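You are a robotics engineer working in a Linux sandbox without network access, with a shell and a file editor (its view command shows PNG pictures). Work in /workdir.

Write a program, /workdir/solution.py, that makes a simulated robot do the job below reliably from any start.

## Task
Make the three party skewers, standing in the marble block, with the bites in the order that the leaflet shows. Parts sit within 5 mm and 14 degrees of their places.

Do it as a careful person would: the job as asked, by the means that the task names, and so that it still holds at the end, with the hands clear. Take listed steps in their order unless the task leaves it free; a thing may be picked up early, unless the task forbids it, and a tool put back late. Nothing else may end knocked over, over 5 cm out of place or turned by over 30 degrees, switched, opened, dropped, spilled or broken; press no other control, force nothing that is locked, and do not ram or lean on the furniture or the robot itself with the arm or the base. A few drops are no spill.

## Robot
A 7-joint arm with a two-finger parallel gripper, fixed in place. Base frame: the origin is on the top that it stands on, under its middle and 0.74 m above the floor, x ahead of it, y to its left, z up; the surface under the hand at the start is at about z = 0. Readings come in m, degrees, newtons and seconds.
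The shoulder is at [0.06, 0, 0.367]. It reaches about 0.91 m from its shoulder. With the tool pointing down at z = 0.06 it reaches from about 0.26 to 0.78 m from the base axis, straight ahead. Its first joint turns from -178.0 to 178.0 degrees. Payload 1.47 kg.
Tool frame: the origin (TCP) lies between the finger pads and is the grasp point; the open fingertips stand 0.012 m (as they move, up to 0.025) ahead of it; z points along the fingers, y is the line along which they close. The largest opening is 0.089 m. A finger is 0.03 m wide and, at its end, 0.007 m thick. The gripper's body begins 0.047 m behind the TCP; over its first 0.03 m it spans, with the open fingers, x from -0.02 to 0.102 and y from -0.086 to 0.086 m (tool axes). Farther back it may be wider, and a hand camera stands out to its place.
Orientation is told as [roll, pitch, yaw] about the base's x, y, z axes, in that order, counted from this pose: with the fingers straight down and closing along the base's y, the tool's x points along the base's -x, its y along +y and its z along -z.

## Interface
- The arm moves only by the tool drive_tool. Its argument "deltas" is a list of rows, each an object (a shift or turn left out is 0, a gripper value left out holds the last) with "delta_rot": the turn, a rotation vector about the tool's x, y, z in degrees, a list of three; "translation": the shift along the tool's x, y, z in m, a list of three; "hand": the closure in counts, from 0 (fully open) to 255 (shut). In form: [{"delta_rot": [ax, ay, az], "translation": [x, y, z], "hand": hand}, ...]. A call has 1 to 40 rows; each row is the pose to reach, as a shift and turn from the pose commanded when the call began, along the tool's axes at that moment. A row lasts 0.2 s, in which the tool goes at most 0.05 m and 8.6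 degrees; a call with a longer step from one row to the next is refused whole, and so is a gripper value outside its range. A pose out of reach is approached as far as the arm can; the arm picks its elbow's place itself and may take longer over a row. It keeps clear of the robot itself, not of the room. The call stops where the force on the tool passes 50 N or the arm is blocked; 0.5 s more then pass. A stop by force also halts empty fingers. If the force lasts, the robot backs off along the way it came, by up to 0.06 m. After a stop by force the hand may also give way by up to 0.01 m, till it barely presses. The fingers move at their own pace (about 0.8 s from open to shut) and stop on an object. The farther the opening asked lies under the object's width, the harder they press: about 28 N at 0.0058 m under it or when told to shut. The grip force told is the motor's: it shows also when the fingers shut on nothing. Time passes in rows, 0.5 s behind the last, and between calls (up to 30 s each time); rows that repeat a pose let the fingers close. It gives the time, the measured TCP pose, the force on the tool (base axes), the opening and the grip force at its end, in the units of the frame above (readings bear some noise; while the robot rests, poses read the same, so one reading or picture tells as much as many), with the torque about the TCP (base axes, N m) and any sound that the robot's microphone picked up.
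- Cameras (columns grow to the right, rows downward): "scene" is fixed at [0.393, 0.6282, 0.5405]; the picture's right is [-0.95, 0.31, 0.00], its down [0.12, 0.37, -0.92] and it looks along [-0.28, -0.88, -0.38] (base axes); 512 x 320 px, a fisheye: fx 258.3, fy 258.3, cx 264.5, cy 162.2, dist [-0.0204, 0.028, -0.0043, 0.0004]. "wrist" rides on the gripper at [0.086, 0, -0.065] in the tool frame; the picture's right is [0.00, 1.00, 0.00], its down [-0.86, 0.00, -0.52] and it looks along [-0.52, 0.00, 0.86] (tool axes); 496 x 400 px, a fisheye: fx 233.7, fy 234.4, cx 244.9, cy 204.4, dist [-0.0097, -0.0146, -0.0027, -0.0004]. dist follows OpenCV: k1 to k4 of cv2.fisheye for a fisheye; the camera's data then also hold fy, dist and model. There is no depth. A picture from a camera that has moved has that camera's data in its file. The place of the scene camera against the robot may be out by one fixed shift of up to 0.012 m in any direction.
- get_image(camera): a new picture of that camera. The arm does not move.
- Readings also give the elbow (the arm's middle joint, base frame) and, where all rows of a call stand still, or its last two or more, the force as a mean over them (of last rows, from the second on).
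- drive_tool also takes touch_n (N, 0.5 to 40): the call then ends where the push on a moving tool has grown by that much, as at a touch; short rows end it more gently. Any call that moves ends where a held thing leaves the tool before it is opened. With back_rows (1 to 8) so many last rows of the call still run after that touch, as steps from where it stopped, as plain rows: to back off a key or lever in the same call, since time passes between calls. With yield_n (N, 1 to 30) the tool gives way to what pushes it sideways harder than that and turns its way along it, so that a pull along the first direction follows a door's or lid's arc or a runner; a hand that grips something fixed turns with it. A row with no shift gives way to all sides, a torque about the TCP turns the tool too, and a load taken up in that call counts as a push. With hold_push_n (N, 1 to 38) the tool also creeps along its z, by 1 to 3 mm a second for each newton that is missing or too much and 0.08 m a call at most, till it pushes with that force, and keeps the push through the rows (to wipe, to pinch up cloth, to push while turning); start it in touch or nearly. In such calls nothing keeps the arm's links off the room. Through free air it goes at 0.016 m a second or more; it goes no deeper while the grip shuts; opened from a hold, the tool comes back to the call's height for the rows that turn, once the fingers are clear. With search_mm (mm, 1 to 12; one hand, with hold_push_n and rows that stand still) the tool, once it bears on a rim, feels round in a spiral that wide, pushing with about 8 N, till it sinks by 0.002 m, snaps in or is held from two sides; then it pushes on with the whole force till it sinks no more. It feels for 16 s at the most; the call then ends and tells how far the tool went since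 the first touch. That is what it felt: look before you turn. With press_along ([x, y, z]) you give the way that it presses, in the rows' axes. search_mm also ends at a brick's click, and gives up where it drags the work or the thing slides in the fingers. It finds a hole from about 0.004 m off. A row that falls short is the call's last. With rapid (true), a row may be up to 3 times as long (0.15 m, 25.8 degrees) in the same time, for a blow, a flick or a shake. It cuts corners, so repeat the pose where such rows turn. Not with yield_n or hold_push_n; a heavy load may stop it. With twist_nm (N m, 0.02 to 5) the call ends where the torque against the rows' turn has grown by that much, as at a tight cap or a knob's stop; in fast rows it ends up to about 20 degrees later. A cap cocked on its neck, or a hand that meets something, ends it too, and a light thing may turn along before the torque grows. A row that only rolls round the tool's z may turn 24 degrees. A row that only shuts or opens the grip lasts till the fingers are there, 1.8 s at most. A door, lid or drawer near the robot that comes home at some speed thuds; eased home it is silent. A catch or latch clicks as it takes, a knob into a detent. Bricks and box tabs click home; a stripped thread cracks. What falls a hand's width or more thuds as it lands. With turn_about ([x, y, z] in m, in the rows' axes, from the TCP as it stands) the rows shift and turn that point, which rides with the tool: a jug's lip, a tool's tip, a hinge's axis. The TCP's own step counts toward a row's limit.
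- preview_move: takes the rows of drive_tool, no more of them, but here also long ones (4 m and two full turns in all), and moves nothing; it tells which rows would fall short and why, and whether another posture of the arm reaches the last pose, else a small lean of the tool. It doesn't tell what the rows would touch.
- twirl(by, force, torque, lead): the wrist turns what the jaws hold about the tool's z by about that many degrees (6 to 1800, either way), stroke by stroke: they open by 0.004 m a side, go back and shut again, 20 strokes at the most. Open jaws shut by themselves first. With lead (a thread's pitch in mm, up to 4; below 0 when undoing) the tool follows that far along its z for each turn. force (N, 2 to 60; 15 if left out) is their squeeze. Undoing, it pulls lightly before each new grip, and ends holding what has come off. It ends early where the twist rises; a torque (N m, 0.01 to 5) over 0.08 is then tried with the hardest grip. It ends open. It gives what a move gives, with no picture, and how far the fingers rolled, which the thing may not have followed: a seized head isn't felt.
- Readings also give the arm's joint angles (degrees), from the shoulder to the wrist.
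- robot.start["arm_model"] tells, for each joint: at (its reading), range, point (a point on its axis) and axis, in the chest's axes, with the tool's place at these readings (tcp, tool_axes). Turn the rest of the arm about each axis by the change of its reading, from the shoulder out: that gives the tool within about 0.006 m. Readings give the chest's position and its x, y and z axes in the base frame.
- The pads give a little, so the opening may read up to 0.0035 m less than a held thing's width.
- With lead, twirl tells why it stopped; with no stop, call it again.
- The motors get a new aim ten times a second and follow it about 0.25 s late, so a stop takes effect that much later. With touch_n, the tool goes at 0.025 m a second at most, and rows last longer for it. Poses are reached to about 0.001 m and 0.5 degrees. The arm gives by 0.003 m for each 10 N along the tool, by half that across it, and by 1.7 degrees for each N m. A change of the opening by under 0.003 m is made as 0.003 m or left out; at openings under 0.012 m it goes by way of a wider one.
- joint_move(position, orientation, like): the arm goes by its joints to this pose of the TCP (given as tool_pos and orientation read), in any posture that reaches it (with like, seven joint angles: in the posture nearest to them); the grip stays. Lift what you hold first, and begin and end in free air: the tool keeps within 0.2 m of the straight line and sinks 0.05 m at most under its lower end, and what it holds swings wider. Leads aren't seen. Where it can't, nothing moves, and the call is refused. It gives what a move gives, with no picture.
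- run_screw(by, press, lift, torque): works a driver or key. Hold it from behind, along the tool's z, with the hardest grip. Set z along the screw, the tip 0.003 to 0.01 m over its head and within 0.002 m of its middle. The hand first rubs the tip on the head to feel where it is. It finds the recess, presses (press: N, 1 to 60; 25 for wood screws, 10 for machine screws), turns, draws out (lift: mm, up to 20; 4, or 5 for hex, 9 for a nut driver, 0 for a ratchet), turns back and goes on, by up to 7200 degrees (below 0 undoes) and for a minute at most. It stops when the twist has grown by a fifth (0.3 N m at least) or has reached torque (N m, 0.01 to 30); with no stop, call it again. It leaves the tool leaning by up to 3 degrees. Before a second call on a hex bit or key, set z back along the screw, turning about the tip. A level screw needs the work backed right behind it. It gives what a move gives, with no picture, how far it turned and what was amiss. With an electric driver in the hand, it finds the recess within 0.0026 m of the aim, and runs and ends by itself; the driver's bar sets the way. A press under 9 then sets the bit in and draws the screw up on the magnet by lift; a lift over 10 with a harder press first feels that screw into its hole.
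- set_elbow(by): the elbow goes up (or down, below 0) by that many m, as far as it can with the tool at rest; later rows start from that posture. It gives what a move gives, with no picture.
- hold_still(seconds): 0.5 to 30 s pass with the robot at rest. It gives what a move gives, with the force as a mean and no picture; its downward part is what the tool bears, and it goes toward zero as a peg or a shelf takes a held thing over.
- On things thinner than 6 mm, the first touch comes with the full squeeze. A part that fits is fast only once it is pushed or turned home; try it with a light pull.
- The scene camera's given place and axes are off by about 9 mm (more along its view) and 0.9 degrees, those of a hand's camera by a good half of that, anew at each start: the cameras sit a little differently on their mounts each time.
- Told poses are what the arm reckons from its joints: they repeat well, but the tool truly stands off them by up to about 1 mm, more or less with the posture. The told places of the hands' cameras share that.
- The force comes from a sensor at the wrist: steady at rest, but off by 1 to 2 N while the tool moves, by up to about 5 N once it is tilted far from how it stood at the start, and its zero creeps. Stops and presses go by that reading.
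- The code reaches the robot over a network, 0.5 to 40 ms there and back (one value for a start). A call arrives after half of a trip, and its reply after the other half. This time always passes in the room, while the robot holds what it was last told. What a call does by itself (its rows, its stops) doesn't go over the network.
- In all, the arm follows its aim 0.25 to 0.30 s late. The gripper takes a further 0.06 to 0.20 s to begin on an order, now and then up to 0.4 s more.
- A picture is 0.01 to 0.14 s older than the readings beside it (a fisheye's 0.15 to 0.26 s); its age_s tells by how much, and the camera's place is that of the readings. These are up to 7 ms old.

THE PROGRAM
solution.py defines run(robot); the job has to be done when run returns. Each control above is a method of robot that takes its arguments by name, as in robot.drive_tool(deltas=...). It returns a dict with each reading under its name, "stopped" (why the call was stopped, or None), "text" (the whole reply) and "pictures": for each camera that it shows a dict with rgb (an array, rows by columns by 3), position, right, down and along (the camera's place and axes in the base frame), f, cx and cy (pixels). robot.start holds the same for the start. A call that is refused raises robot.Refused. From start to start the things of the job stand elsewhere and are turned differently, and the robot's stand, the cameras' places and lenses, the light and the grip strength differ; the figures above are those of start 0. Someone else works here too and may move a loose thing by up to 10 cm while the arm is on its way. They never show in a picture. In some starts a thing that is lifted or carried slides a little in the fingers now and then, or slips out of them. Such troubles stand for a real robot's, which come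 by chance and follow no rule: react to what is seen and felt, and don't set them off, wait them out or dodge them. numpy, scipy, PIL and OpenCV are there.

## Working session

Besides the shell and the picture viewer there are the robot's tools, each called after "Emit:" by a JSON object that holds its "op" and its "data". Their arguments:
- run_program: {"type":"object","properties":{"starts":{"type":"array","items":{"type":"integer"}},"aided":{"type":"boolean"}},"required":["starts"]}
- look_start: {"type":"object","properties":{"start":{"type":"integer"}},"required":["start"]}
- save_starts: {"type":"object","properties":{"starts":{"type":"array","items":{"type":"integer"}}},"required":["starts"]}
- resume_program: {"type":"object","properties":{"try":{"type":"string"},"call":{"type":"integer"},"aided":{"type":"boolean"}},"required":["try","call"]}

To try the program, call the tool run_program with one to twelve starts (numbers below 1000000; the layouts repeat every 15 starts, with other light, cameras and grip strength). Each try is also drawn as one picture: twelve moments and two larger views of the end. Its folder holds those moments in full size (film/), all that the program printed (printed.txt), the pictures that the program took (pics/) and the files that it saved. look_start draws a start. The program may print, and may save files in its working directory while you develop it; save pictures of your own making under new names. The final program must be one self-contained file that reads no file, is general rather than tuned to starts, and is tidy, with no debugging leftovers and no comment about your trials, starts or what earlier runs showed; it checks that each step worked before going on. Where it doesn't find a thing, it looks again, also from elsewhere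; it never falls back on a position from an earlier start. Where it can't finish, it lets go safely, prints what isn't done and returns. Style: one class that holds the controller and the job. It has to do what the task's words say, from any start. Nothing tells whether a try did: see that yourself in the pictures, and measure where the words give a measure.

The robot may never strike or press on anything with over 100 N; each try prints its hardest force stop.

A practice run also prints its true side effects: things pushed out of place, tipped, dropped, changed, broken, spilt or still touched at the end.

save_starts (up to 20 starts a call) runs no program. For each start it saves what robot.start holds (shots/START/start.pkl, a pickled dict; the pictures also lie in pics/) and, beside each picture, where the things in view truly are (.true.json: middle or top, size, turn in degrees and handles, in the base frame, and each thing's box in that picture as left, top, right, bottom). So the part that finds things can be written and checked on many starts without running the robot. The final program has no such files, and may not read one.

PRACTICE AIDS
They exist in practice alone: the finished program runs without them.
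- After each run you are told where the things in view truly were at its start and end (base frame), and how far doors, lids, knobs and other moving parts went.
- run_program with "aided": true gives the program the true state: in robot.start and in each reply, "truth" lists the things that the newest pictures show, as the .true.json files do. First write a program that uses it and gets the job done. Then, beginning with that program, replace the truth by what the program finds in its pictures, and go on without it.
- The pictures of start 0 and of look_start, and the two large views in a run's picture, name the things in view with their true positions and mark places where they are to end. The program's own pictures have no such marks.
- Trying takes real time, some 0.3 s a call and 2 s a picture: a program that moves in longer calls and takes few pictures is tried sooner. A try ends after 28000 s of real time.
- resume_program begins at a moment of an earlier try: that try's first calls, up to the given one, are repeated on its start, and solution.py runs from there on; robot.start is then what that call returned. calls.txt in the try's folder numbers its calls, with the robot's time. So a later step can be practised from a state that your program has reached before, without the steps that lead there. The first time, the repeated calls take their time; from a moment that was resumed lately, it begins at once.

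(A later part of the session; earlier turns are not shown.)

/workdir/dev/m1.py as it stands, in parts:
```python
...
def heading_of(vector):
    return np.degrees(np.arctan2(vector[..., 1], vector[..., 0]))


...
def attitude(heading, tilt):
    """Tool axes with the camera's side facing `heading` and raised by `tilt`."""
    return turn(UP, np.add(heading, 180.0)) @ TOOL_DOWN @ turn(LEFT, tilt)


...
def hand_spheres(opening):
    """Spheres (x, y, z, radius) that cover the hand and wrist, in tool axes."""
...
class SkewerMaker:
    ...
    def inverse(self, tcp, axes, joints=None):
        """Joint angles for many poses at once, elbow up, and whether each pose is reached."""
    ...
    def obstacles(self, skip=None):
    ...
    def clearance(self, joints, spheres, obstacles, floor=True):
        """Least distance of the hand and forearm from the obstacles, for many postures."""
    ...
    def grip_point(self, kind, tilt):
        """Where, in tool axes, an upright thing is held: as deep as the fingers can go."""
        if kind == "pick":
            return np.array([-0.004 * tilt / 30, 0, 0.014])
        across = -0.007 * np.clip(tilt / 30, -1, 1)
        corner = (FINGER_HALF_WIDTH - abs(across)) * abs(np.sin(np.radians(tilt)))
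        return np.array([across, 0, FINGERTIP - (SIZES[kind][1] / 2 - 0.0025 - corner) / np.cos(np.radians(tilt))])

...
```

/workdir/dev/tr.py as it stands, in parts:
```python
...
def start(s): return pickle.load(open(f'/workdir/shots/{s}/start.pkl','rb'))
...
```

```bash
cd /workdir; ls; ls dev; cat dev/m1.py
```

```text
dev
pics
runs
shots
solution.py
start0
v
base.py
cal0.npy
cal1.py
cam.py
e1.py
e2.py
e3.py
e4.py
kin.py
m1.py
mont.py
t_plan.py
tr.py
from types import SimpleNamespace as Record

import cv2
import numpy as np
from scipy.ndimage import map_coordinates
from scipy.optimize import least_squares
from scipy.spatial.transform import Rotation

AHEAD, LEFT, UP = np.eye(3)
TOOL_DOWN = np.diag([-1.0, 1.0, -1.0])
FULL_OPENING = 0.0887
FINGERTIP = 0.025
FINGER_HALF_WIDTH = 0.015
PALM = -0.047
CAMERA_IN_TOOL = np.array([0.086, 0.0, -0.065])

TRAY_FLOOR = 0.004
BLOCK_HALF = np.array([0.105, 0.0375, 0.016])
BLOCK_TOP = 0.032
HOLE_PITCH, HOLE_RADIUS, HOLE_FLOOR = 0.0702, 0.0064, 0.008
PICK_LENGTH, GUARD_TOP = 0.14, 0.04
PICK_TIP = HOLE_FLOOR + PICK_LENGTH
SIZES = {"cheddar": (0.023, 0.020), "salami": (0.030, 0.016), "cucumber": (0.033, 0.016),
         "tomato": (0.028, 0.023), "mozzarella": (0.028, 0.022), "olive": (0.021, 0.021)}
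LEAFLET_HALF = np.array([0.21, 0.15])
LEAFLET_SLOPE = 60.5


def turn(axis, degrees):
    return Rotation.from_rotvec(np.multiply.outer(np.radians(degrees), axis)).as_matrix()


def compass(heading):
    return turn(UP, heading) @ AHEAD


def heading_of(vector):
    return np.degrees(np.arctan2(vector[..., 1], vector[..., 0]))


def wrap(degrees, period=360.0):
    return (degrees + period / 2) % period - period / 2


def attitude(heading, tilt):
    """Tool axes with the camera's side facing `heading` and raised by `tilt`."""
    return turn(UP, np.add(heading, 180.0)) @ TOOL_DOWN @ turn(LEFT, tilt)


def box(centre, half, axes=np.eye(3)):
    return np.asarray(centre, float), np.asarray(half, float), axes


def hand_spheres(opening):
    """Spheres (x, y, z, radius) that cover the hand and wrist, in tool axes."""
    side = [(x, opening / 2 + 0.004, z, 0.0045) for x in (-0.011, 0, 0.011) for z in (0.021, 0.011)]
    side += [(x, opening / 2 + 0.008, z, 0.008) for x in (-0.008, 0.008) for z in (-0.001, -0.015)]
    side += [(x, opening / 2 + 0.022, z, 0.011) for x in (-0.005, 0.005) for z in (-0.025, -0.04)]
    side += [(x, y, -0.06, 0.013) for x in (-0.011, 0.011) for y in (0.008, 0.024, 0.04)]
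    side += [(0, opening / 2 + 0.033, -0.06, 0.01), (0, 0.027, -0.085, 0.029), (0, 0.018, -0.115, 0.035),
             (-0.046, 0.012, -0.092, 0.017), (-0.046, 0.012, -0.114, 0.017)]
    middle = [(0, 0, -0.085, 0.029), (0.05, 0, -0.118, 0.009), (0.067, 0, -0.104, 0.009), (0.089, 0, -0.081, 0.023)]
    middle += [(0, 0, z, 0.044) for z in (-0.15, -0.19, -0.23, -0.255)]
    return np.array(side + [(x, -y, z, r) for x, y, z, r in side] + middle)


class SkewerMaker:
    def __init__(self, robot):
        self.robot = robot
        model, chest = robot.start["arm_model"], np.array(robot.start["chest position"])
        self.joint_axes = np.array(model["axis"]) / np.linalg.norm(model["axis"], axis=1)[:, None]
        self.joint_points = np.array(model["point"]) + chest
        self.joint_zero, self.joint_range = np.array(model["at"]), np.array(model["range"])
        self.zero_tcp = np.array(model["tcp"]) + chest
        self.zero_axes = Rotation.from_matrix(np.array(model["tool_axes"]).T).as_matrix()
        self.read(robot.start)
        self.aim = self.tcp, self.axes
        self.block = self.leaflet = self.held = None
        self.loose = []
        self.skewers = [None, None, None]

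    def read(self, reply):
        self.reply = reply
        self.tcp = np.array(reply["tool_pos"])
        self.axes = Rotation.from_euler("xyz", reply["orientation"], degrees=True).as_matrix() @ TOOL_DOWN
        self.joints = np.array(reply["joint angles"])
        self.opening = reply["grip_width"]

    def forward(self, joints):
        axes, shift = np.tile(np.eye(3), (len(joints), 1, 1)), np.zeros((len(joints), 3))
        points, pivots = [], []
        for j in range(7):
            points.append(axes @ self.joint_points[j] + shift)
            pivots.append(axes @ self.joint_axes[j])
            axes = axes @ turn(self.joint_axes[j], joints[:, j] - self.joint_zero[j])
            shift = points[-1] - axes @ self.joint_points[j]
        return axes @ self.zero_tcp + shift, axes @ self.zero_axes, np.stack(points, 1), np.stack(pivots, 1)

    def inverse(self, tcp, axes, joints=None):
        """Joint angles for many poses at once, elbow up, and whether each pose is reached."""
        if joints is None:
            bearing = heading_of(tcp - 0.25 * axes[:, :, 2] - self.joint_points[0])
            joints = np.tile([0.0, 20, 0, 120, 0, 50, 0], (len(tcp), 1))
            joints[:, 0] = bearing
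            joints[:, 6] = wrap(bearing - heading_of(axes[:, :, 1]) - 90)
        for step in range(30):
            now, now_axes, points, pivots = self.forward(joints)
            error = np.c_[tcp - now, 0.2 * Rotation.from_matrix(axes @ now_axes.swapaxes(1, 2)).as_rotvec()]
            effect = np.concatenate([np.cross(pivots, now[:, None] - points), 0.2 * pivots], 2)
            solve = effect @ np.linalg.inv(effect.swapaxes(1, 2) @ effect + 2e-5 * np.eye(6))
            change = -0.3 * (step < 22) * np.radians(joints) * (np.arange(7) == 2)
            change += np.einsum("nij,nj->ni", solve, error - np.einsum("nij,ni->nj", effect, change))
            change /= np.maximum(1, np.abs(change).max(1) / 0.3)[:, None]
            joints = np.clip(joints + np.degrees(change), *self.joint_range.T)
        return joints, np.linalg.norm(error, axis=1) < 3e-4

    def hole(self, slot):
        return self.block.centre + compass(self.block.heading) * HOLE_PITCH * (slot - 1)

    def stack_top(self, slot):
        return HOLE_FLOOR + GUARD_TOP + sum(SIZES[kind][1] for kind in self.skewers[slot])

    def obstacles(self, skip=None):
        found = [box([0, 0.035, 0.05], [0.142, 0.177, 0.056]), box([0, 0, 1.24], [2, 2, 0.52])]
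        found += [box(self.joint_points[0] * [1, 1, 0.6], [0.062, 0.062, 0.23], turn(UP, a)) for a in (0,)]
        if self.leaflet:
            flat = turn(UP, self.leaflet.heading)
            slope = flat @ turn(AHEAD, LEAFLET_SLOPE)
            found += [box(self.leaflet.foot + slope @ [0, 0.15, -0.02], [0.22, 0.165, 0.03], slope),
                      box(self.leaflet.foot + flat @ [0, 0.15, 0.1], [0.22, 0.06, 0.1], flat),
                      box(self.leaflet.foot + flat @ [0, 1.19, 0], [3, 1, 2], flat),
                      box(self.leaflet.foot + flat @ [1.66, 0, 0], [1, 3, 2], flat)]
        if self.block:
            found.append(box(self.block.centre + UP * BLOCK_HALF[2], BLOCK_HALF, turn(UP, self.block.heading)))
            for slot, stack in enumerate(self.skewers):
                if stack is not None and skip != slot:
                    found.append(box(self.hole(slot) + UP * PICK_TIP / 2, [0.004, 0.004, PICK_TIP / 2]))
                    half = self.stack_top(slot) / 2
                    found.append(box(self.hole(slot) + UP * half, [0.015, 0.015, half], turn(UP, self.block.heading)))
        for thing in self.loose:
            if thing is not skip and thing is not self.held:
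                width, height = SIZES.get(thing.kind, (0.008, PICK_LENGTH))
                found.append(box(thing.centre, [width / 2, width / 2, height / 2], Rotation.align_vectors(thing.axis, UP)[0].as_matrix()))
        return found

    def clearance(self, joints, spheres, obstacles, floor=True):
        """Least distance of the hand and forearm from the obstacles, for many postures."""
        tcp, axes, points, _ = self.forward(joints)
        forearm = [points[:, 3] + (points[:, 4] - points[:, 3]) * part for part in (0, 0.35, 0.7, 1)]
        centres = np.concatenate([tcp[:, None] + spheres[:, :3] @ axes.swapaxes(1, 2), np.stack(forearm, 1)], 1)
        radii = np.r_[spheres[:, 3], 0.05, 0.055, 0.055, 0.05]
        gaps = np.where(floor | (radii > 0.012), centres[..., 2] - radii - 0.011, 1.0)
        for centre, half, frame in obstacles:
            beyond = np.abs((centres - centre) @ frame) - half
            gaps = np.minimum(gaps, np.linalg.norm(np.maximum(beyond, 0), axis=2) + np.minimum(beyond.max(2), 0) - radii)
        return gaps.min(1)

    def rate(self, tcp, axes, rise, opening, skip=None):
        """Cost (infinite if unfit) and upper posture of vertical strokes that end at the given poses."""
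        joints, cost = None, np.zeros(len(tcp))
        for part in (1, 0.6, 0.3, 0) if np.any(rise) else (1,):
            joints, reached = self.inverse(tcp + np.multiply.outer(rise * part, UP), axes, joints)
            upper = joints if part == 1 else upper
            margin = np.minimum(joints - self.joint_range[:, 0], self.joint_range[:, 1] - joints).min(1)
            gap = self.clearance(joints, hand_spheres(opening), self.obstacles(skip), floor=False)
            strain = (np.maximum(25 - margin, 0) / 10) ** 2 + (np.maximum(0.025 - gap, 0) / 0.01) ** 2
            strain += (joints[:, 4] / 80) ** 2 + (joints[:, 2] / 20) ** 2 + (np.maximum(55 - joints[:, 3], 0) / 20) ** 2
            cost = np.maximum(cost, np.where(reached & (margin > 6) & (joints[:, 3] > 25) & (gap > 0.004), strain, np.inf))
        return cost, upper

    def grip_point(self, kind, tilt):
        """Where, in tool axes, an upright thing is held: as deep as the fingers can go."""
        if kind == "pick":
            return np.array([-0.004 * tilt / 30, 0, 0.014])
        across = -0.007 * np.clip(tilt / 30, -1, 1)
        corner = (FINGER_HALF_WIDTH - abs(across)) * abs(np.sin(np.radians(tilt)))
        return np.array([across, 0, FINGERTIP - (SIZES[kind][1] / 2 - 0.0025 - corner) / np.cos(np.radians(tilt))])

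    def lowest(self, kind, slot, grip, tilt):
        """Height down to which a held bite's middle can be led before it is seated or the tip nears the palm."""
        seated = self.stack_top(slot) + SIZES[kind][1] / 2
        if grip[0] + (grip[2] - PALM) * np.tan(np.radians(tilt)) > 0.031:
            return seated
        return max(seated, PICK_TIP - (grip[2] - PALM - 0.005) / np.cos(np.radians(tilt)))

    def plan_place(self, kind, slot, grip, tilt, shun=()):
        """Best heading for bringing a held thing down at a slot."""
        swings = (0,) if kind == "cheddar" else (0, -15, 15, -30, 30, -45, 45, -90, 90)
        swings = np.array([a + b for a in (90, -90) for b in swings if a + b not in shun])
        axes = attitude(self.block.heading + swings, np.full(len(swings), tilt))
        if kind == "pick":
            low, rise, opening = HOLE_FLOOR + PICK_HOLD, 0.045, 0.02
        else:
            low = self.lowest(kind, slot, grip, tilt)
            rise, opening = PICK_TIP + 0.03 - low, SIZES[kind][0] + 0.012
        cost, joints = self.rate(self.hole(slot) + UP * low - axes @ grip, axes, rise, opening, slot)
        cost += (wrap(swings - 90, 180) / 30) ** 2
        best = cost.argmin()
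        return Record(cost=cost[best], swing=swings[best], joints=joints[best], low=low, rise=rise)

    def plan_grasp(self, thing, slot):
        kind = thing.kind
        step = 90 if kind == "cheddar" else 15
        headings = thing.heading + np.arange(0, 360, step)
        point = thing.centre + (UP * (PICK_HOLD - PICK_LENGTH / 2) if kind == "pick" else 0)
        opening = 0.022 if kind == "pick" else SIZES[kind][0] + 0.014
        plans = []
        for tilt in (30, 38, 15, 0):
            if plans and min(plan.cost for plan in plans) < abs(tilt - 30) / 8:
                break
            grip = self.grip_point(kind, tilt)
            place = self.plan_place(kind, slot, grip, tilt)
            if np.isinf(place.cost):
                continue
            axes = attitude(headings, np.full(len(headings), tilt))
            cost, joints = self.rate(point - axes @ grip, axes, 0.085 if kind == "pick" else 0.06, opening, thing)
            cost += place.cost + abs(tilt - 30) / 8 + np.abs(joints - place.joints).max(1) / 150
            plans += [Record(cost=c, heading=h, tilt=tilt, grip=grip, joints=q, opening=opening, place=place)
                      for c, h, q in zip(cost, headings, joints) if np.isfinite(c)]
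        return sorted(plans, key=lambda plan: plan.cost)

    def load_spheres(self):
        spheres = hand_spheres(self.opening)
        if self.held is None:
            return spheres
        if self.held.kind == "pick":
            along = [(*(self.held.grip + self.held.axis_in_hand * (h - PICK_HOLD)), 0.009) for h in np.arange(0.009, 0.07, 0.015)]
            return np.vstack([spheres, along])
        return np.vstack([spheres, [*self.held.grip, SIZES[self.held.kind][0] / 2]])

    def route(self, goal):
        """Postures that lead to `goal` through free air, or None."""
        spheres, obstacles = self.load_spheres(), self.obstacles()
        ends = np.array([self.joints, goal])
        tcp, axes, _, _ = self.forward(ends)
        end_gaps = self.clearance(ends, spheres, obstacles)
        stops = [[ends[0]], [ends[1]]]
        for end in (0, 1):
            outward = compass(heading_of(tcp[end] - self.joint_points[0]))
            comfort = self.joint_points[0] * [1, 1, 0] + outward * 0.38 + UP * tcp[end, 2]
            places = np.array([(1 - pull) * tcp[end] + pull * comfort + UP * min(lift, 0.35 - tcp[end, 2])
                               for lift, pull in ((0.05, 0), (0.1, 0), (0.16, 0), (0.1, 0.3), (0.16, 0.5), (0.25, 1))])
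            joints, reached = self.inverse(places, np.tile(axes[end], (len(places), 1, 1)), np.tile(ends[end], (len(places), 1)))
            stops[end] += list(joints[reached])
        ways = [[ends[0], first, second, ends[1]] for first in stops[0] for second in stops[1]]
        ways.sort(key=lambda way: sum(np.abs(b - a).max() + 15 * np.any(b != a) for a, b in zip(way, way[1:])))
        best, best_slack = None, -0.012
        for way in ways:
            path = np.vstack([np.linspace(a, b, int(np.abs(b - a).max() / 1.5) + 2) for a, b in zip(way, way[1:])])
            places = self.forward(path)[0]
            wanted = np.min([gap - 0.002 + 0.1 * np.linalg.norm(places - end, axis=1) for gap, end in zip(end_gaps, tcp)], 0)
            gaps = self.clearance(path, spheres, obstacles)
            slack = (gaps - np.minimum(wanted, 0.02)).min()
            if slack > best_slack and gaps.min() > min(0.004, end_gaps.min() - 0.002):
                best, best_slack = [b for a, b in zip(way, way[1:]) if np.any(b != a)], slack
            if best_slack >= 0:
                break
        return best


PICK_HOLD = 0.085
```

```bash
cd /workdir; cat dev/t_plan.py; cat dev/base.py; cat dev/kin.py; cat dev/cam.py; cat dev/tr.py; cat dev/mont.py
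```

```text
import sys,time; sys.path.insert(0,'/workdir/dev')
from m1 import *; from tr import *
NAMES={'cheddar cube':'cheddar','salami chunk':'salami','cucumber chunk':'cucumber','pierced tomato':'tomato','mozzarella pearl':'mozzarella','queen olive':'olive','party pick':'pick'}
RECIPE=[['cucumber','mozzarella','tomato','olive'],['salami','cheddar','cucumber','tomato'],['cheddar','salami','mozzarella','olive']]
for s in eval(sys.argv[1]):
    st=start(s); M=SkewerMaker(Record(start=st)); T=truth(s); o,u,v=kit(s)
    b=[t for t in T if t['name']=='marble block'][0]
    M.block=Record(centre=np.array(b['centre'])*[1,1,0],heading=b['yaw']); M.leaflet=Record(foot=o+0.18*v,heading=heading_of(u))
    M.loose=[Record(kind=NAMES[t['name']],centre=np.array(t['centre']),axis=UP,heading=t['yaw']) for t in T if t['name'] in NAMES]
    out=[];t0=time.time()
    for kind,slot in [('pick',k) for k in range(3)]+[(RECIPE[k][l],k) for l in range(4) for k in range(3)]:
        c=[t for t in M.loose if t.kind==kind]
        if not c: continue
        th=c[0]; P=M.plan_grasp(th,slot)
        if not P: out.append(f'{kind[:4]} NONE {th.centre[:2]}')
        else:
            p=P[0]; M.opening=p.opening; r1=M.route(p.joints); M.joints=p.joints; M.held=th; th.grip=p.grip; th.axis_in_hand=attitude(0,p.tilt).T@UP; r2=M.route(p.place.joints); M.joints=p.place.joints; M.held=None
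            out.append(f'{kind[:4]} c{p.cost:.1f}/{p.place.cost:.1f} t{p.tilt} s{p.place.swing} r{len(r1) if r1 else None}{len(r2) if r2 else None}')
            if kind=='pick':
                tp,ax,_,_=M.forward(M.joints[None]); M.joints=M.inverse(tp+UP*0.04,ax,M.joints[None])[0][0]
        M.loose=[t for t in M.loose if t is not th]
        if kind=='pick': M.skewers[slot]=[]
        else: M.skewers[slot].append(kind)
    print(s,round(time.time()-t0,1),' | '.join(out))
import pickle, time
import numpy as np, cv2
from scipy.spatial.transform import Rotation as Rot
R0 = np.diag([-1.0, 1.0, -1.0])
def rpy(o): return Rot.from_euler('xyz', o, degrees=True).as_matrix() @ R0
def pose(yaw, tilt=0.0):
    return Rot.from_euler('z', yaw, degrees=True).as_matrix() @ R0 @ Rot.from_euler('y', tilt, degrees=True).as_matrix()
CAM = np.array([0.086, 0, -0.065])
class Arm:
    def __init__(s, robot):
        s.r = robot; s.last = robot.start; s.log = []; s.hand = 0
    @property
    def p(s): return np.array(s.last['tool_pos'])
    @property
    def R(s): return rpy(s.last['orientation'])
    def go(s, p, R=None, step=0.04, hand=None, hold=1, quiet=False, **kw):
        R = s.R if R is None else R
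        d = s.R.T @ (np.array(p) - s.p); w = Rot.from_matrix(s.R.T @ R).as_rotvec(degrees=True)
        n = int(max(1, np.ceil(np.linalg.norm(d) / step), np.ceil(np.linalg.norm(w) / 8)))
        n = min(n, 40 - hold)
        rows = [dict(translation=(d * k / n).tolist(), delta_rot=(w * k / n).tolist()) for k in list(range(1, n + 1)) + [n] * hold]
        if hand is not None: rows[0]['hand'] = hand
        s.last = s.r.drive_tool(deltas=rows, **kw)
        if not quiet: s.show('go', (s.p - p) * 1000)
        return s.last
    def show(s, tag, e=None):
        l = s.last
        print(tag, 't', l['clock'], l['tool_pos'], l['orientation'], 'err', None if e is None else np.round(e, 1), 'F', l['ft_force'], 'T', l['wrist_torque'], 'w', l['grip_width'], l['gripper_force'], 'J', l['joint angles'], l['stopped'], list(l.get('pictures', {})))
    def grip(s, hand, n=1):
        s.last = s.r.drive_tool(deltas=[dict(hand=int(hand))] * n); s.show('grip %d' % hand)
    def pic(s, tag, cam='wrist'):
        r = s.r.get_image(camera=cam)
        s.log.append(dict(tag=tag, cam=cam, pic=r['pictures'][cam], reply={k: v for k, v in r.items() if k != 'pictures'}, last={k: v for k, v in s.last.items() if k != 'pictures'}))
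        return r
    def save(s): pickle.dump(s.log, open('log.pkl', 'wb'))
UP = np.array([0.0, 0.0, 1.0])
def turn(axis, angle):
    return Rot.from_rotvec(np.multiply.outer(np.radians(angle), axis)).as_matrix()
def attitude(heading, tilt):
    return turn(UP, np.asarray(heading) + 180.0) @ R0 @ turn([0, 1.0, 0], tilt)
class Kin:
    def __init__(s, start):
        m = start['arm_model']; chest = np.array(start['chest position'])
        s.axes = np.array(m['axis']); s.axes /= np.linalg.norm(s.axes, axis=1)[:, None]
        s.points = np.array(m['point']) + chest; s.at = np.array(m['at']); s.range = np.array(m['range'])
        s.tcp = np.array(m['tcp']) + chest; s.tool = Rot.from_matrix(np.array(m['tool_axes']).T).as_matrix()
    def fk(s, q):
        n = len(q); R = np.tile(np.eye(3), (n, 1, 1)); t = np.zeros((n, 3)); P = []; A = []
        for j in range(7):
            P.append(R @ s.points[j] + t); A.append(R @ s.axes[j])
            R = R @ turn(s.axes[j], q[:, j] - s.at[j]); t = P[-1] - R @ s.points[j]
        return R @ s.tcp + t, R @ s.tool, np.stack(P, 1), np.stack(A, 1)
    def ik(s, p, R, q=None, it=40):
        n = len(p)
        if q is None:
            w = p - 0.247 * R[:, :, 2]; b = np.degrees(np.arctan2(w[:, 1], w[:, 0] - 0.06))
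            h = np.degrees(np.arctan2(-R[:, 0, 1], R[:, 1, 1])) + 180
            q = np.tile([0, 20.0, 0, 120, 0, 50, 0], (n, 1)); q[:, 0] = b; q[:, 6] = (b - h + 180) % 360 - 180
        q = np.array(q, float)
        for k in range(it):
            tp, tR, P, A = s.fk(q)
            e = np.c_[p - tp, 0.2 * Rot.from_matrix(R @ tR.transpose(0, 2, 1)).as_rotvec()]
            J = np.concatenate([np.cross(A, tp[:, None] - P), 0.2 * A], 2).transpose(0, 2, 1)
            Ji = J.transpose(0, 2, 1) @ np.linalg.inv(J @ J.transpose(0, 2, 1) + 2e-5 * np.eye(6))
            z = np.zeros((n, 7)); z[:, 2] = -0.3 * np.radians(q[:, 2]) * (k < it - 8)
            dq = z + (Ji @ (e - (J @ z[..., None])[..., 0])[..., None])[..., 0]
            dq *= np.minimum(1, 0.3 / (abs(dq).max(1) + 1e-9))[:, None]
            q = np.clip(q + np.degrees(dq), s.range[:, 0], s.range[:, 1])
        return q, np.linalg.norm(e, axis=1)
def orient(R): return Rot.from_matrix(R @ R0).as_euler('xyz', degrees=True).tolist()
def cnt(w): return int(round(255 * (1 - w / 0.0887)))
import numpy as np, cv2
class Cam:
    def __init__(s, pic):
        s.rgb = pic['rgb']; s.pos = np.array(pic['position'], float)
        R = np.array([pic['right'], pic['down'], pic['along']], float).T
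        u, _, vt = np.linalg.svd(R); s.R = u @ vt
        s.f = np.array([pic['f'], pic['fy']]); s.c = np.array([pic['cx'], pic['cy']]); s.k = np.array(pic['dist'])
    def project(s, P):
        q = (np.asarray(P, float) - s.pos) @ s.R
        r = np.hypot(q[..., 0], q[..., 1]) + 1e-12
        t = np.arctan2(r, q[..., 2]); t2 = t * t
        td = t * (1 + t2 * (s.k[0] + t2 * (s.k[1] + t2 * (s.k[2] + t2 * s.k[3]))))
        return q[..., :2] * (td / r)[..., None] * s.f + s.c
    def rays(s, uv):
        m = (np.asarray(uv, float) - s.c) / s.f
        td = np.hypot(m[..., 0], m[..., 1]) + 1e-12; t = td.copy()
        for _ in range(8):
            t2 = t * t; t = td / (1 + t2 * (s.k[0] + t2 * (s.k[1] + t2 * (s.k[2] + t2 * s.k[3]))))
        q = np.concatenate([m * (np.sin(t) / td)[..., None], np.cos(t)[..., None]], -1)
        return q @ s.R.T
    def at_z(s, uv, z):
        d = s.rays(uv); return s.pos + d * ((z - s.pos[2]) / d[..., 2])[..., None]
    def plane(s, o, ex, ey, w, h, res):
        xs = (np.arange(int(w / res)) + .5) * res - w / 2; ys = (np.arange(int(h / res)) + .5) * res - h / 2
        P = np.array(o) + xs[None, :, None] * np.array(ex) + ys[:, None, None] * np.array(ey)
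        uv = s.project(P).astype(np.float32)
        return cv2.remap(s.rgb, uv[..., 0], uv[..., 1], cv2.INTER_CUBIC)
def tri(cams, uvs):
    A = np.zeros((3, 3)); b = np.zeros(3)
    for c, uv in zip(cams, uvs):
        d = c.rays(np.array(uv, float)); M = np.eye(3) - np.outer(d, d); A += M; b += M @ c.pos
    return np.linalg.solve(A, b)
import json, pickle, numpy as np
def truth(s):
    T={}
    for c in ['wrist','scene']:
        for t in json.load(open(f'/workdir/shots/{s}/pics/000_{c}.true.json'))['things']: T[(t['name'],tuple(t['centre']))]=t
    return list(T.values())
def start(s): return pickle.load(open(f'/workdir/shots/{s}/start.pkl','rb'))
def kit(s):
    T=truth(s)
    L=np.mean([t['centre'] for t in T if t['name'].split()[0] in('cheddar','salami','cucumber')],0)
    R=np.mean([t['centre'] for t in T if t['name'].split()[0] in('queen','pierced','mozzarella')],0)
    u=(R-L)*[1,1,0]; u/=np.linalg.norm(u); a=np.round(np.degrees(np.arctan2(u[1],u[0]))/45)*45
    u=np.array([np.cos(np.radians(a)),np.sin(np.radians(a)),0])
    return (L+R)/2*[1,1,0],u,np.array([-u[1],u[0],0])
import sys,pickle,cv2,numpy as np
def mont(ims,cols,scale=1.0):
    H=max(i.shape[0] for i in ims);W=max(i.shape[1] for i in ims)
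    out=np.zeros((H*((len(ims)+cols-1)//cols),W*cols,3),np.uint8)
    for k,i in enumerate(ims):
        out[(k//cols)*H:(k//cols)*H+i.shape[0],(k%cols)*W:(k%cols)*W+i.shape[1]]=i
    return cv2.resize(out,None,fx=scale,fy=scale,interpolation=cv2.INTER_CUBIC)
if __name__=='__main__':
    log=pickle.load(open(sys.argv[1]+'/log.pkl','rb'))
    idx=eval(sys.argv[2]); cols=int(sys.argv[3]); sc=float(sys.argv[4])
    ims=[]
    for k in idx:
        im=log[k]['pic']['rgb'][:,:,::-1].copy()
        if len(sys.argv)>5:
            x0,y0,x1,y1=eval(sys.argv[5]); im=im[y0:y1,x0:x1].copy()
        im=cv2.resize(im,None,fx=sc,fy=sc,interpolation=cv2.INTER_CUBIC)
        cv2.putText(im,f"{k} {log[k]['tag']}",(3,14),0,0.45,(0,255,255),1); ims.append(im)
    cv2.imwrite('/workdir/v/m.png',mont(ims,cols))
```

```bash
cd /workdir; python3 -c "
import pickle,numpy as np
s=pickle.load(open('shots/0/start.pkl','rb'))
m=s['arm_model']
for k,v in m.items(): print(k,v)
"; cat dev/e4.py; ls runs runs/*; ls v | head -50
```

```text
at [55.1, 2.19, 5.76, 110.74, -0.23, 67.05, -119.08]
range [[-175.0, 175.0], [-116.0, 118.0], [-175.0, 175.0], [-3.0, 181.0], [-175.0, 175.0], [-95.0, 178.0], [-175.0, 175.0]]
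point [[0.06, 0.0, 0.0], [0.06, 0.0, 0.0], [0.0664, 0.0092, 0.2928], [0.092, 0.055, 0.2908], [0.2601, 0.357, 0.2288], [0.2601, 0.357, 0.2288], [0.297, 0.4235, 0.1318]]
axis [[0.0, 0.0, 1.0], [-0.8202, 0.5721, 0.0], [0.0219, 0.0314, 0.9993], [-0.8734, 0.487, 0.0038], [0.4472, 0.8052, -0.3895], [-0.8742, 0.4856, 0.0002], [0.0, 0.0004, -1.0]]
slides [False, False, False, False, False, False, False]
tcp [0.297, 0.4236, -0.018]
tool_axes [[-1.0, -0.0004, 0.0], [-0.0004, 1.0, 0.0004], [0.0, 0.0004, -1.0]]
def run(robot):
    a = Arm(robot); K = Kin(robot.start if 'arm_model' in robot.start else pickle.load(open('/workdir/shots/0/start.pkl', 'rb')))
    def jm(p, R):
        q, e = K.ik(np.array([p]), R[None]); t = a.last['clock']
        a.last = robot.joint_move(position=list(map(float, p)), orientation=orient(R), like=q[0].tolist()); print('like', np.round(q[0], 1), e, 'dt', a.last['clock'] - t); a.show('jm', (a.p - p) * 1000)
    def down(d, step=0.004, **kw):
        n = int(np.ceil(abs(d) / step))
        a.last = robot.drive_tool(deltas=[dict(translation=(a.R.T @ (-UP * d * k / n)).tolist()) for k in range(1, n + 1)], **kw); a.show('down %.3f' % d)
    def truth(r, name, near):
        return min((t for t in r['truth'] if t['name'].startswith(name)), key=lambda t: np.linalg.norm(np.array(t['centre'][:2]) - near[:2]), default=None)
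    pick = np.array([0.2718, 0.2888, 0]); top = 0.049
    for name, c, w, h, phi, th, sq, off, phi2 in (('cheddar', [0.306, 0.614], .023, .02, 92, 30, .0012, 0, -11), ('salami', [0.223, 0.546], .03, .016, 60, 0, .003, .002, -11), ('mozz', [0.341, 0.017], .028, .022, 0, 0, .006, .003, -11), ('queen', [0.34, 0.083], .021, .021, 0, 0, .02, .004, -11)):
        c = np.array(c + [0.004 + h / 2]) + [0.0007, 0, -0.0007]; R = attitude(phi, th); s, co = np.sin(np.radians(th)), np.cos(np.radians(th))
        cx = -0.007 * th / 30; g = np.array([cx, 0, 0.025 - (h / 2 - 0.002 - (cx + 0.015) * s) / co])
        a.go(a.p * [1, 1, 0] + UP * 0.22)
        jm(c - R @ g + UP * 0.17, R)
        a.go(c - R @ g + UP * 0.03, R, hand=cnt(w + 0.016)); a.pic('pre')
        a.go(c - R @ g, R, step=0.01, touch_n=4)
        a.grip(cnt(w - sq)); a.pic('grip'); g = a.R.T @ (c - a.p); g[1] = 0; print('g', g)
        a.go(a.p + UP * 0.17, R, step=0.03)
        R = attitude(phi2, th); tgt = pick + UP * (0.148 + 0.015 + h / 2) + [off, 0, 0]
        jm(tgt - R @ g + UP * 0.02, R); a.go(tgt - R @ g, R); r = a.pic('over'); print('believed', a.p + a.R @ g, truth(r, name, tgt), truth(r, 'party pick', tgt))
        down(0.035, touch_n=3); r = a.pic('in'); print('believed', a.p + a.R @ g, truth(r, name, tgt), truth(r, 'party pick', tgt))
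        if not a.last['stopped']: down((a.p + a.R @ g)[2] - h / 2 - top + 0.003, touch_n=3)
        r = a.pic('down'); print('believed', a.p + a.R @ g, truth(r, name, tgt), truth(r, 'party pick', tgt))
        a.grip(cnt(w + 0.014)); print(a.last['text'][-300:])
        a.go(a.p * [1, 1, 0] + UP * 0.19, R, step=0.02); r = a.pic('done'); t = truth(r, name, tgt); print(t, truth(r, 'party pick', tgt)); top += h
    a.save()
runs:
002_start5
003_start12
004_start0
005_start0
006_start0
007_start0

runs/002_start5:
pics

runs/003_start12:
pics

runs/004_start0:
calls.txt
film
film.png
log.pkl
pics
printed.txt
solution.py

runs/005_start0:
calls.txt
film
film.png
log.pkl
pics
printed.txt
solution.py

runs/006_start0:
calls.txt
film
film.png
log.pkl
pics
printed.txt
solution.py

runs/007_start0:
calls.txt
film
film.png
log.pkl
pics
printed.txt
solution.py
a.png
m.png
m1.png
sall.png
w0.png
wall.png
```

View /workdir/start0/pics/000_scene.png

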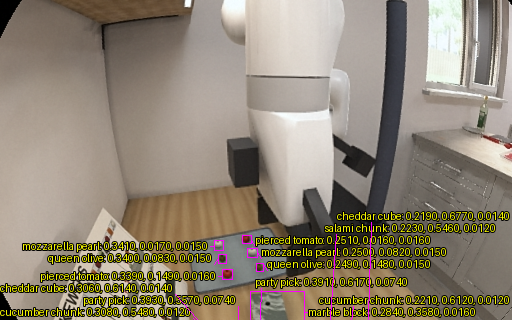

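View /workdir/start0/pics/000_wrist.png

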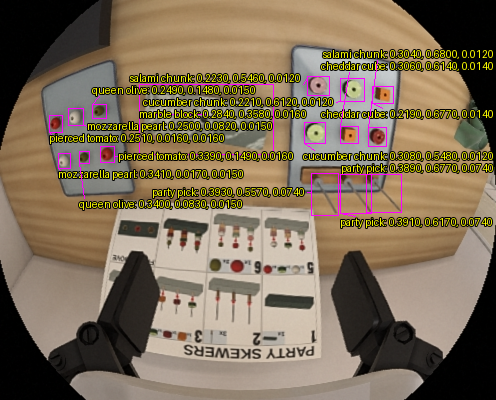

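```bash
cd /workdir; cat > dev/t_near.py <<'E'
import sys,time; sys.path.insert(0,'/workdir/dev')
from m1 import *; from tr import *
np.set_printoptions(precision=3,suppress=True,linewidth=200)
st=start(0); M=SkewerMaker(Record(start=st))
for xy in [(0.17,0.129),(0.298,0.006),(0.14,0.224)]:
  for tilt in (30,):
    hs=np.arange(0,360,15.); ax=attitude(hs,np.full(len(hs),tilt)); g=M.grip_point('olive',tilt)
    tcp=np.array([*xy,0.015])-ax@g
    q,ok=M.inverse(tcp,ax)
    obs=M.obstacles()
    gaps=np.array([M.clearance(q,hand_spheres(0.035),[o],floor=False) for o in obs]).T
    print(xy,tilt,'bearing',heading_of(np.array(xy)-[0.06,0]))
    for h,a,b,c in zip(hs,q,ok,gaps): print(h,np.round(a),b,c)
E
OMP_NUM_THREADS=1 python3 dev/t_near.py
```

```text
(0.17, 0.129) 30 bearing 49.545335308748825
0.0 [  51.   15.   19.  174. -119.   38.  175.] False [-0.037  0.034  0.013]
15.0 [  41.   16.   24.  177. -135.   42.  175.] False [-0.04   0.033 -0.011]
30.0 [  36.   15.   22.  180. -154.   45.  175.] False [-0.039  0.033 -0.043]
45.0 [  34.   14.   14.  181. -175.   45.  175.] False [-0.037  0.032 -0.07 ]
60.0 [  63.   15.  -16.  181.  166.   45. -175.] False [-0.035  0.032 -0.062]
75.0 [  62.   15.  -24.  179.  146.   44. -175.] False [-0.033  0.033 -0.03 ]
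90.0 [  54.   16.  -23.  176.  129.   41. -175.] False [-0.026  0.034 -0.004]
105.0 [  44.   15.  -15.  173.  113.   36. -175.] False [-0.021  0.034  0.011]
120.0 [  32.   15.   -3.  170.   97.   31. -175.] False [-0.013  0.034  0.019]
135.0 [  21.   16.    8.  168.   80.   27. -175.] False [-0.006  0.036  0.024]
150.0 [  17.   17.   13.  167.   61.   25. -175.] False [-0.002  0.037  0.035]
165.0 [  22.   17.   11.  165.   45.   27. -175.] False [0.002 0.038 0.044]
180.0 [  28.   18.    8.  163.   32.   28. -175.] False [0.007 0.039 0.045]
195.0 [  33.   18.    6.  162.   20.   30. -175.] False [0.003 0.041 0.039]
210.0 [  37.   19.    6.  160.    9.   31. -175.] False [-0.001  0.042  0.032]
225.0 [  40.   19.    6.  160.   -2.   32. -175.] False [-0.003  0.042  0.028]
240.0 [ 60.  19.  -6. 160.  -2.  31. 175.] False [-0.011  0.042  0.027]
255.0 [ 64.  18.  -6. 161. -13.  30. 175.] False [-0.022  0.041  0.031]
270.0 [ 68.  18.  -7. 162. -25.  29. 175.] False [-0.027  0.04   0.038]
285.0 [ 74.  17.  -9. 164. -37.  28. 175.] False [-0.035  0.039  0.047]
300.0 [ 79.  17. -12. 166. -51.  26. 175.] False [-0.035  0.037  0.046]
315.0 [ 82.  16. -12. 167. -68.  26. 175.] False [-0.033  0.036  0.037]
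330.0 [ 75.  16.  -4. 169. -87.  28. 175.] False [-0.031  0.035  0.026]
345.0 [  62.   15.    8.  171. -104.   33.  175.] False [-0.031  0.034  0.019]
(0.298, 0.006) 30 bearing 1.4441255309358456
0.0 [  6.  59.  -2. 176.   1. -84.   5.] True [ 0.038  0.059 -0.067]
15.0 [-47.  61.  23. 177.  -4. -75. -52.] True [ 0.039  0.059 -0.052]
30.0 [   6.   16.  -12.  168.  143.   35. -175.] False [0.045 0.036 0.018]
45.0 [  -1.   17.   -9.  166.  125.   33. -175.] False [0.057 0.037 0.043]
60.0 [ -10.   17.   -3.  163.  108.   31. -175.] False [0.057 0.039 0.057]
75.0 [ -16.   18.    2.  161.   89.   29. -175.] False [0.058 0.041 0.058]
90.0 [ -16.   19.    2.  158.   72.   30. -175.] True [0.059 0.043 0.059]
105.0 [ -15.   20.    2.  156.   56.   31. -173.] True [0.059 0.046 0.059]
120.0 [ -13.   21.    2.  153.   41.   33. -172.] True [0.059 0.049 0.059]
135.0 [ -11.   22.    1.  151.   29.   36. -172.] True [0.059 0.052 0.059]
150.0 [  -7.   23.    1.  149.   19.   38. -174.] True [0.059 0.054 0.059]
165.0 [  -6.   24.    3.  147.    8.   39. -175.] False [0.058 0.056 0.058]
180.0 [  -7.   24.    7.  147.   -4.   39. -175.] False [0.058 0.057 0.058]
195.0 [  9.  24.  -3. 147.  -5.  39. 175.] False [0.058 0.056 0.058]
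210.0 [  9.  23.  -1. 148. -17.  38. 175.] True [0.059 0.055 0.059]
225.0 [ 13.  23.  -1. 150. -27.  36. 173.] True [0.059 0.052 0.059]
240.0 [ 16.  22.  -2. 153. -39.  34. 172.] True [0.059 0.05  0.059]
255.0 [ 18.  20.  -2. 155. -53.  32. 172.] True [0.059 0.047 0.059]
270.0 [ 18.  19.  -2. 158. -69.  30. 174.] True [0.059 0.044 0.059]
285.0 [ 19.  18.  -3. 160. -86.  29. 175.] False [0.058 0.042 0.058]
300.0 [  14.   18.    2.  163. -104.   30.  175.] False [0.057 0.039 0.057]
315.0 [   6.   17.    8.  165. -122.   33.  175.] False [0.057 0.038 0.047]
330.0 [  -2.   16.   12.  167. -140.   35.  175.] False [0.045 0.036 0.019]
345.0 [  -6.   16.   11.  169. -158.   35.  175.] False [0.039 0.035 0.005]
(0.14, 0.224) 30 bearing 70.3461759419467
0.0 [ 87.  18.  -2. 161. -93.  29. 175.] False [-0.039  0.041  0.057]
15.0 [  80.   17.    4.  164. -111.   31.  175.] False [-0.035  0.039  0.057]
30.0 [  71.   17.   10.  166. -129.   34.  175.] False [-0.035  0.037  0.052]
45.0 [  65.   16.   12.  168. -147.   35.  175.] False [-0.036  0.036  0.025]
60.0 [104.  59. -15. 177.   5. -79.  37.] True [-0.035  0.059 -0.067]
75.0 [ 57.  59.   6. 176.  -3. -83. -15.] True [-0.036  0.059 -0.067]
90.0 [  77.   16.  -12.  169.  154.   35. -175.] False [-0.036  0.035 -0.009]
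105.0 [  72.   16.  -11.  167.  136.   34. -175.] False [-0.035  0.036  0.019]
120.0 [  64.   17.   -7.  165.  118.   32. -175.] False [-0.035  0.038  0.044]
135.0 [  56.   18.   -0.  162.  100.   30. -175.] False [-0.033  0.04   0.047]
150.0 [  52.   19.    3.  160.   82.   29. -175.] False [-0.023  0.042  0.051]
165.0 [  53.   20.    2.  157.   65.   31. -174.] True [-0.019  0.044  0.056]
180.0 [  55.   21.    2.  155.   50.   32. -172.] True [-0.014  0.047  0.059]
195.0 [  57.   22.    1.  152.   36.   34. -172.] True [-0.016  0.05   0.059]
210.0 [  60.   23.    1.  150.   25.   36. -173.] True [-0.01   0.053  0.059]
225.0 [  63.   24.    1.  148.   15.   38. -175.] True [-0.003  0.055  0.059]
240.0 [  63.   24.    4.  147.    3.   39. -175.] False [0.004 0.057 0.058]
255.0 [ 78.  24.  -6. 147.   2.  39. 175.] False [-0.003  0.057  0.058]
270.0 [ 78.  24.  -2. 147. -10.  38. 175.] False [-0.008  0.056  0.059]
285.0 [ 80.  23.  -1. 149. -21.  37. 174.] True [-0.013  0.054  0.059]
300.0 [ 83.  22.  -1. 151. -32.  35. 172.] True [-0.017  0.051  0.059]
315.0 [ 85.  21.  -2. 154. -44.  33. 172.] True [-0.018  0.048  0.059]
330.0 [ 87.  20.  -2. 156. -59.  31. 173.] True [-0.027  0.045  0.059]
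345.0 [ 88.  19.  -2. 159. -75.  30. 175.] False [-0.034  0.043  0.058]
```

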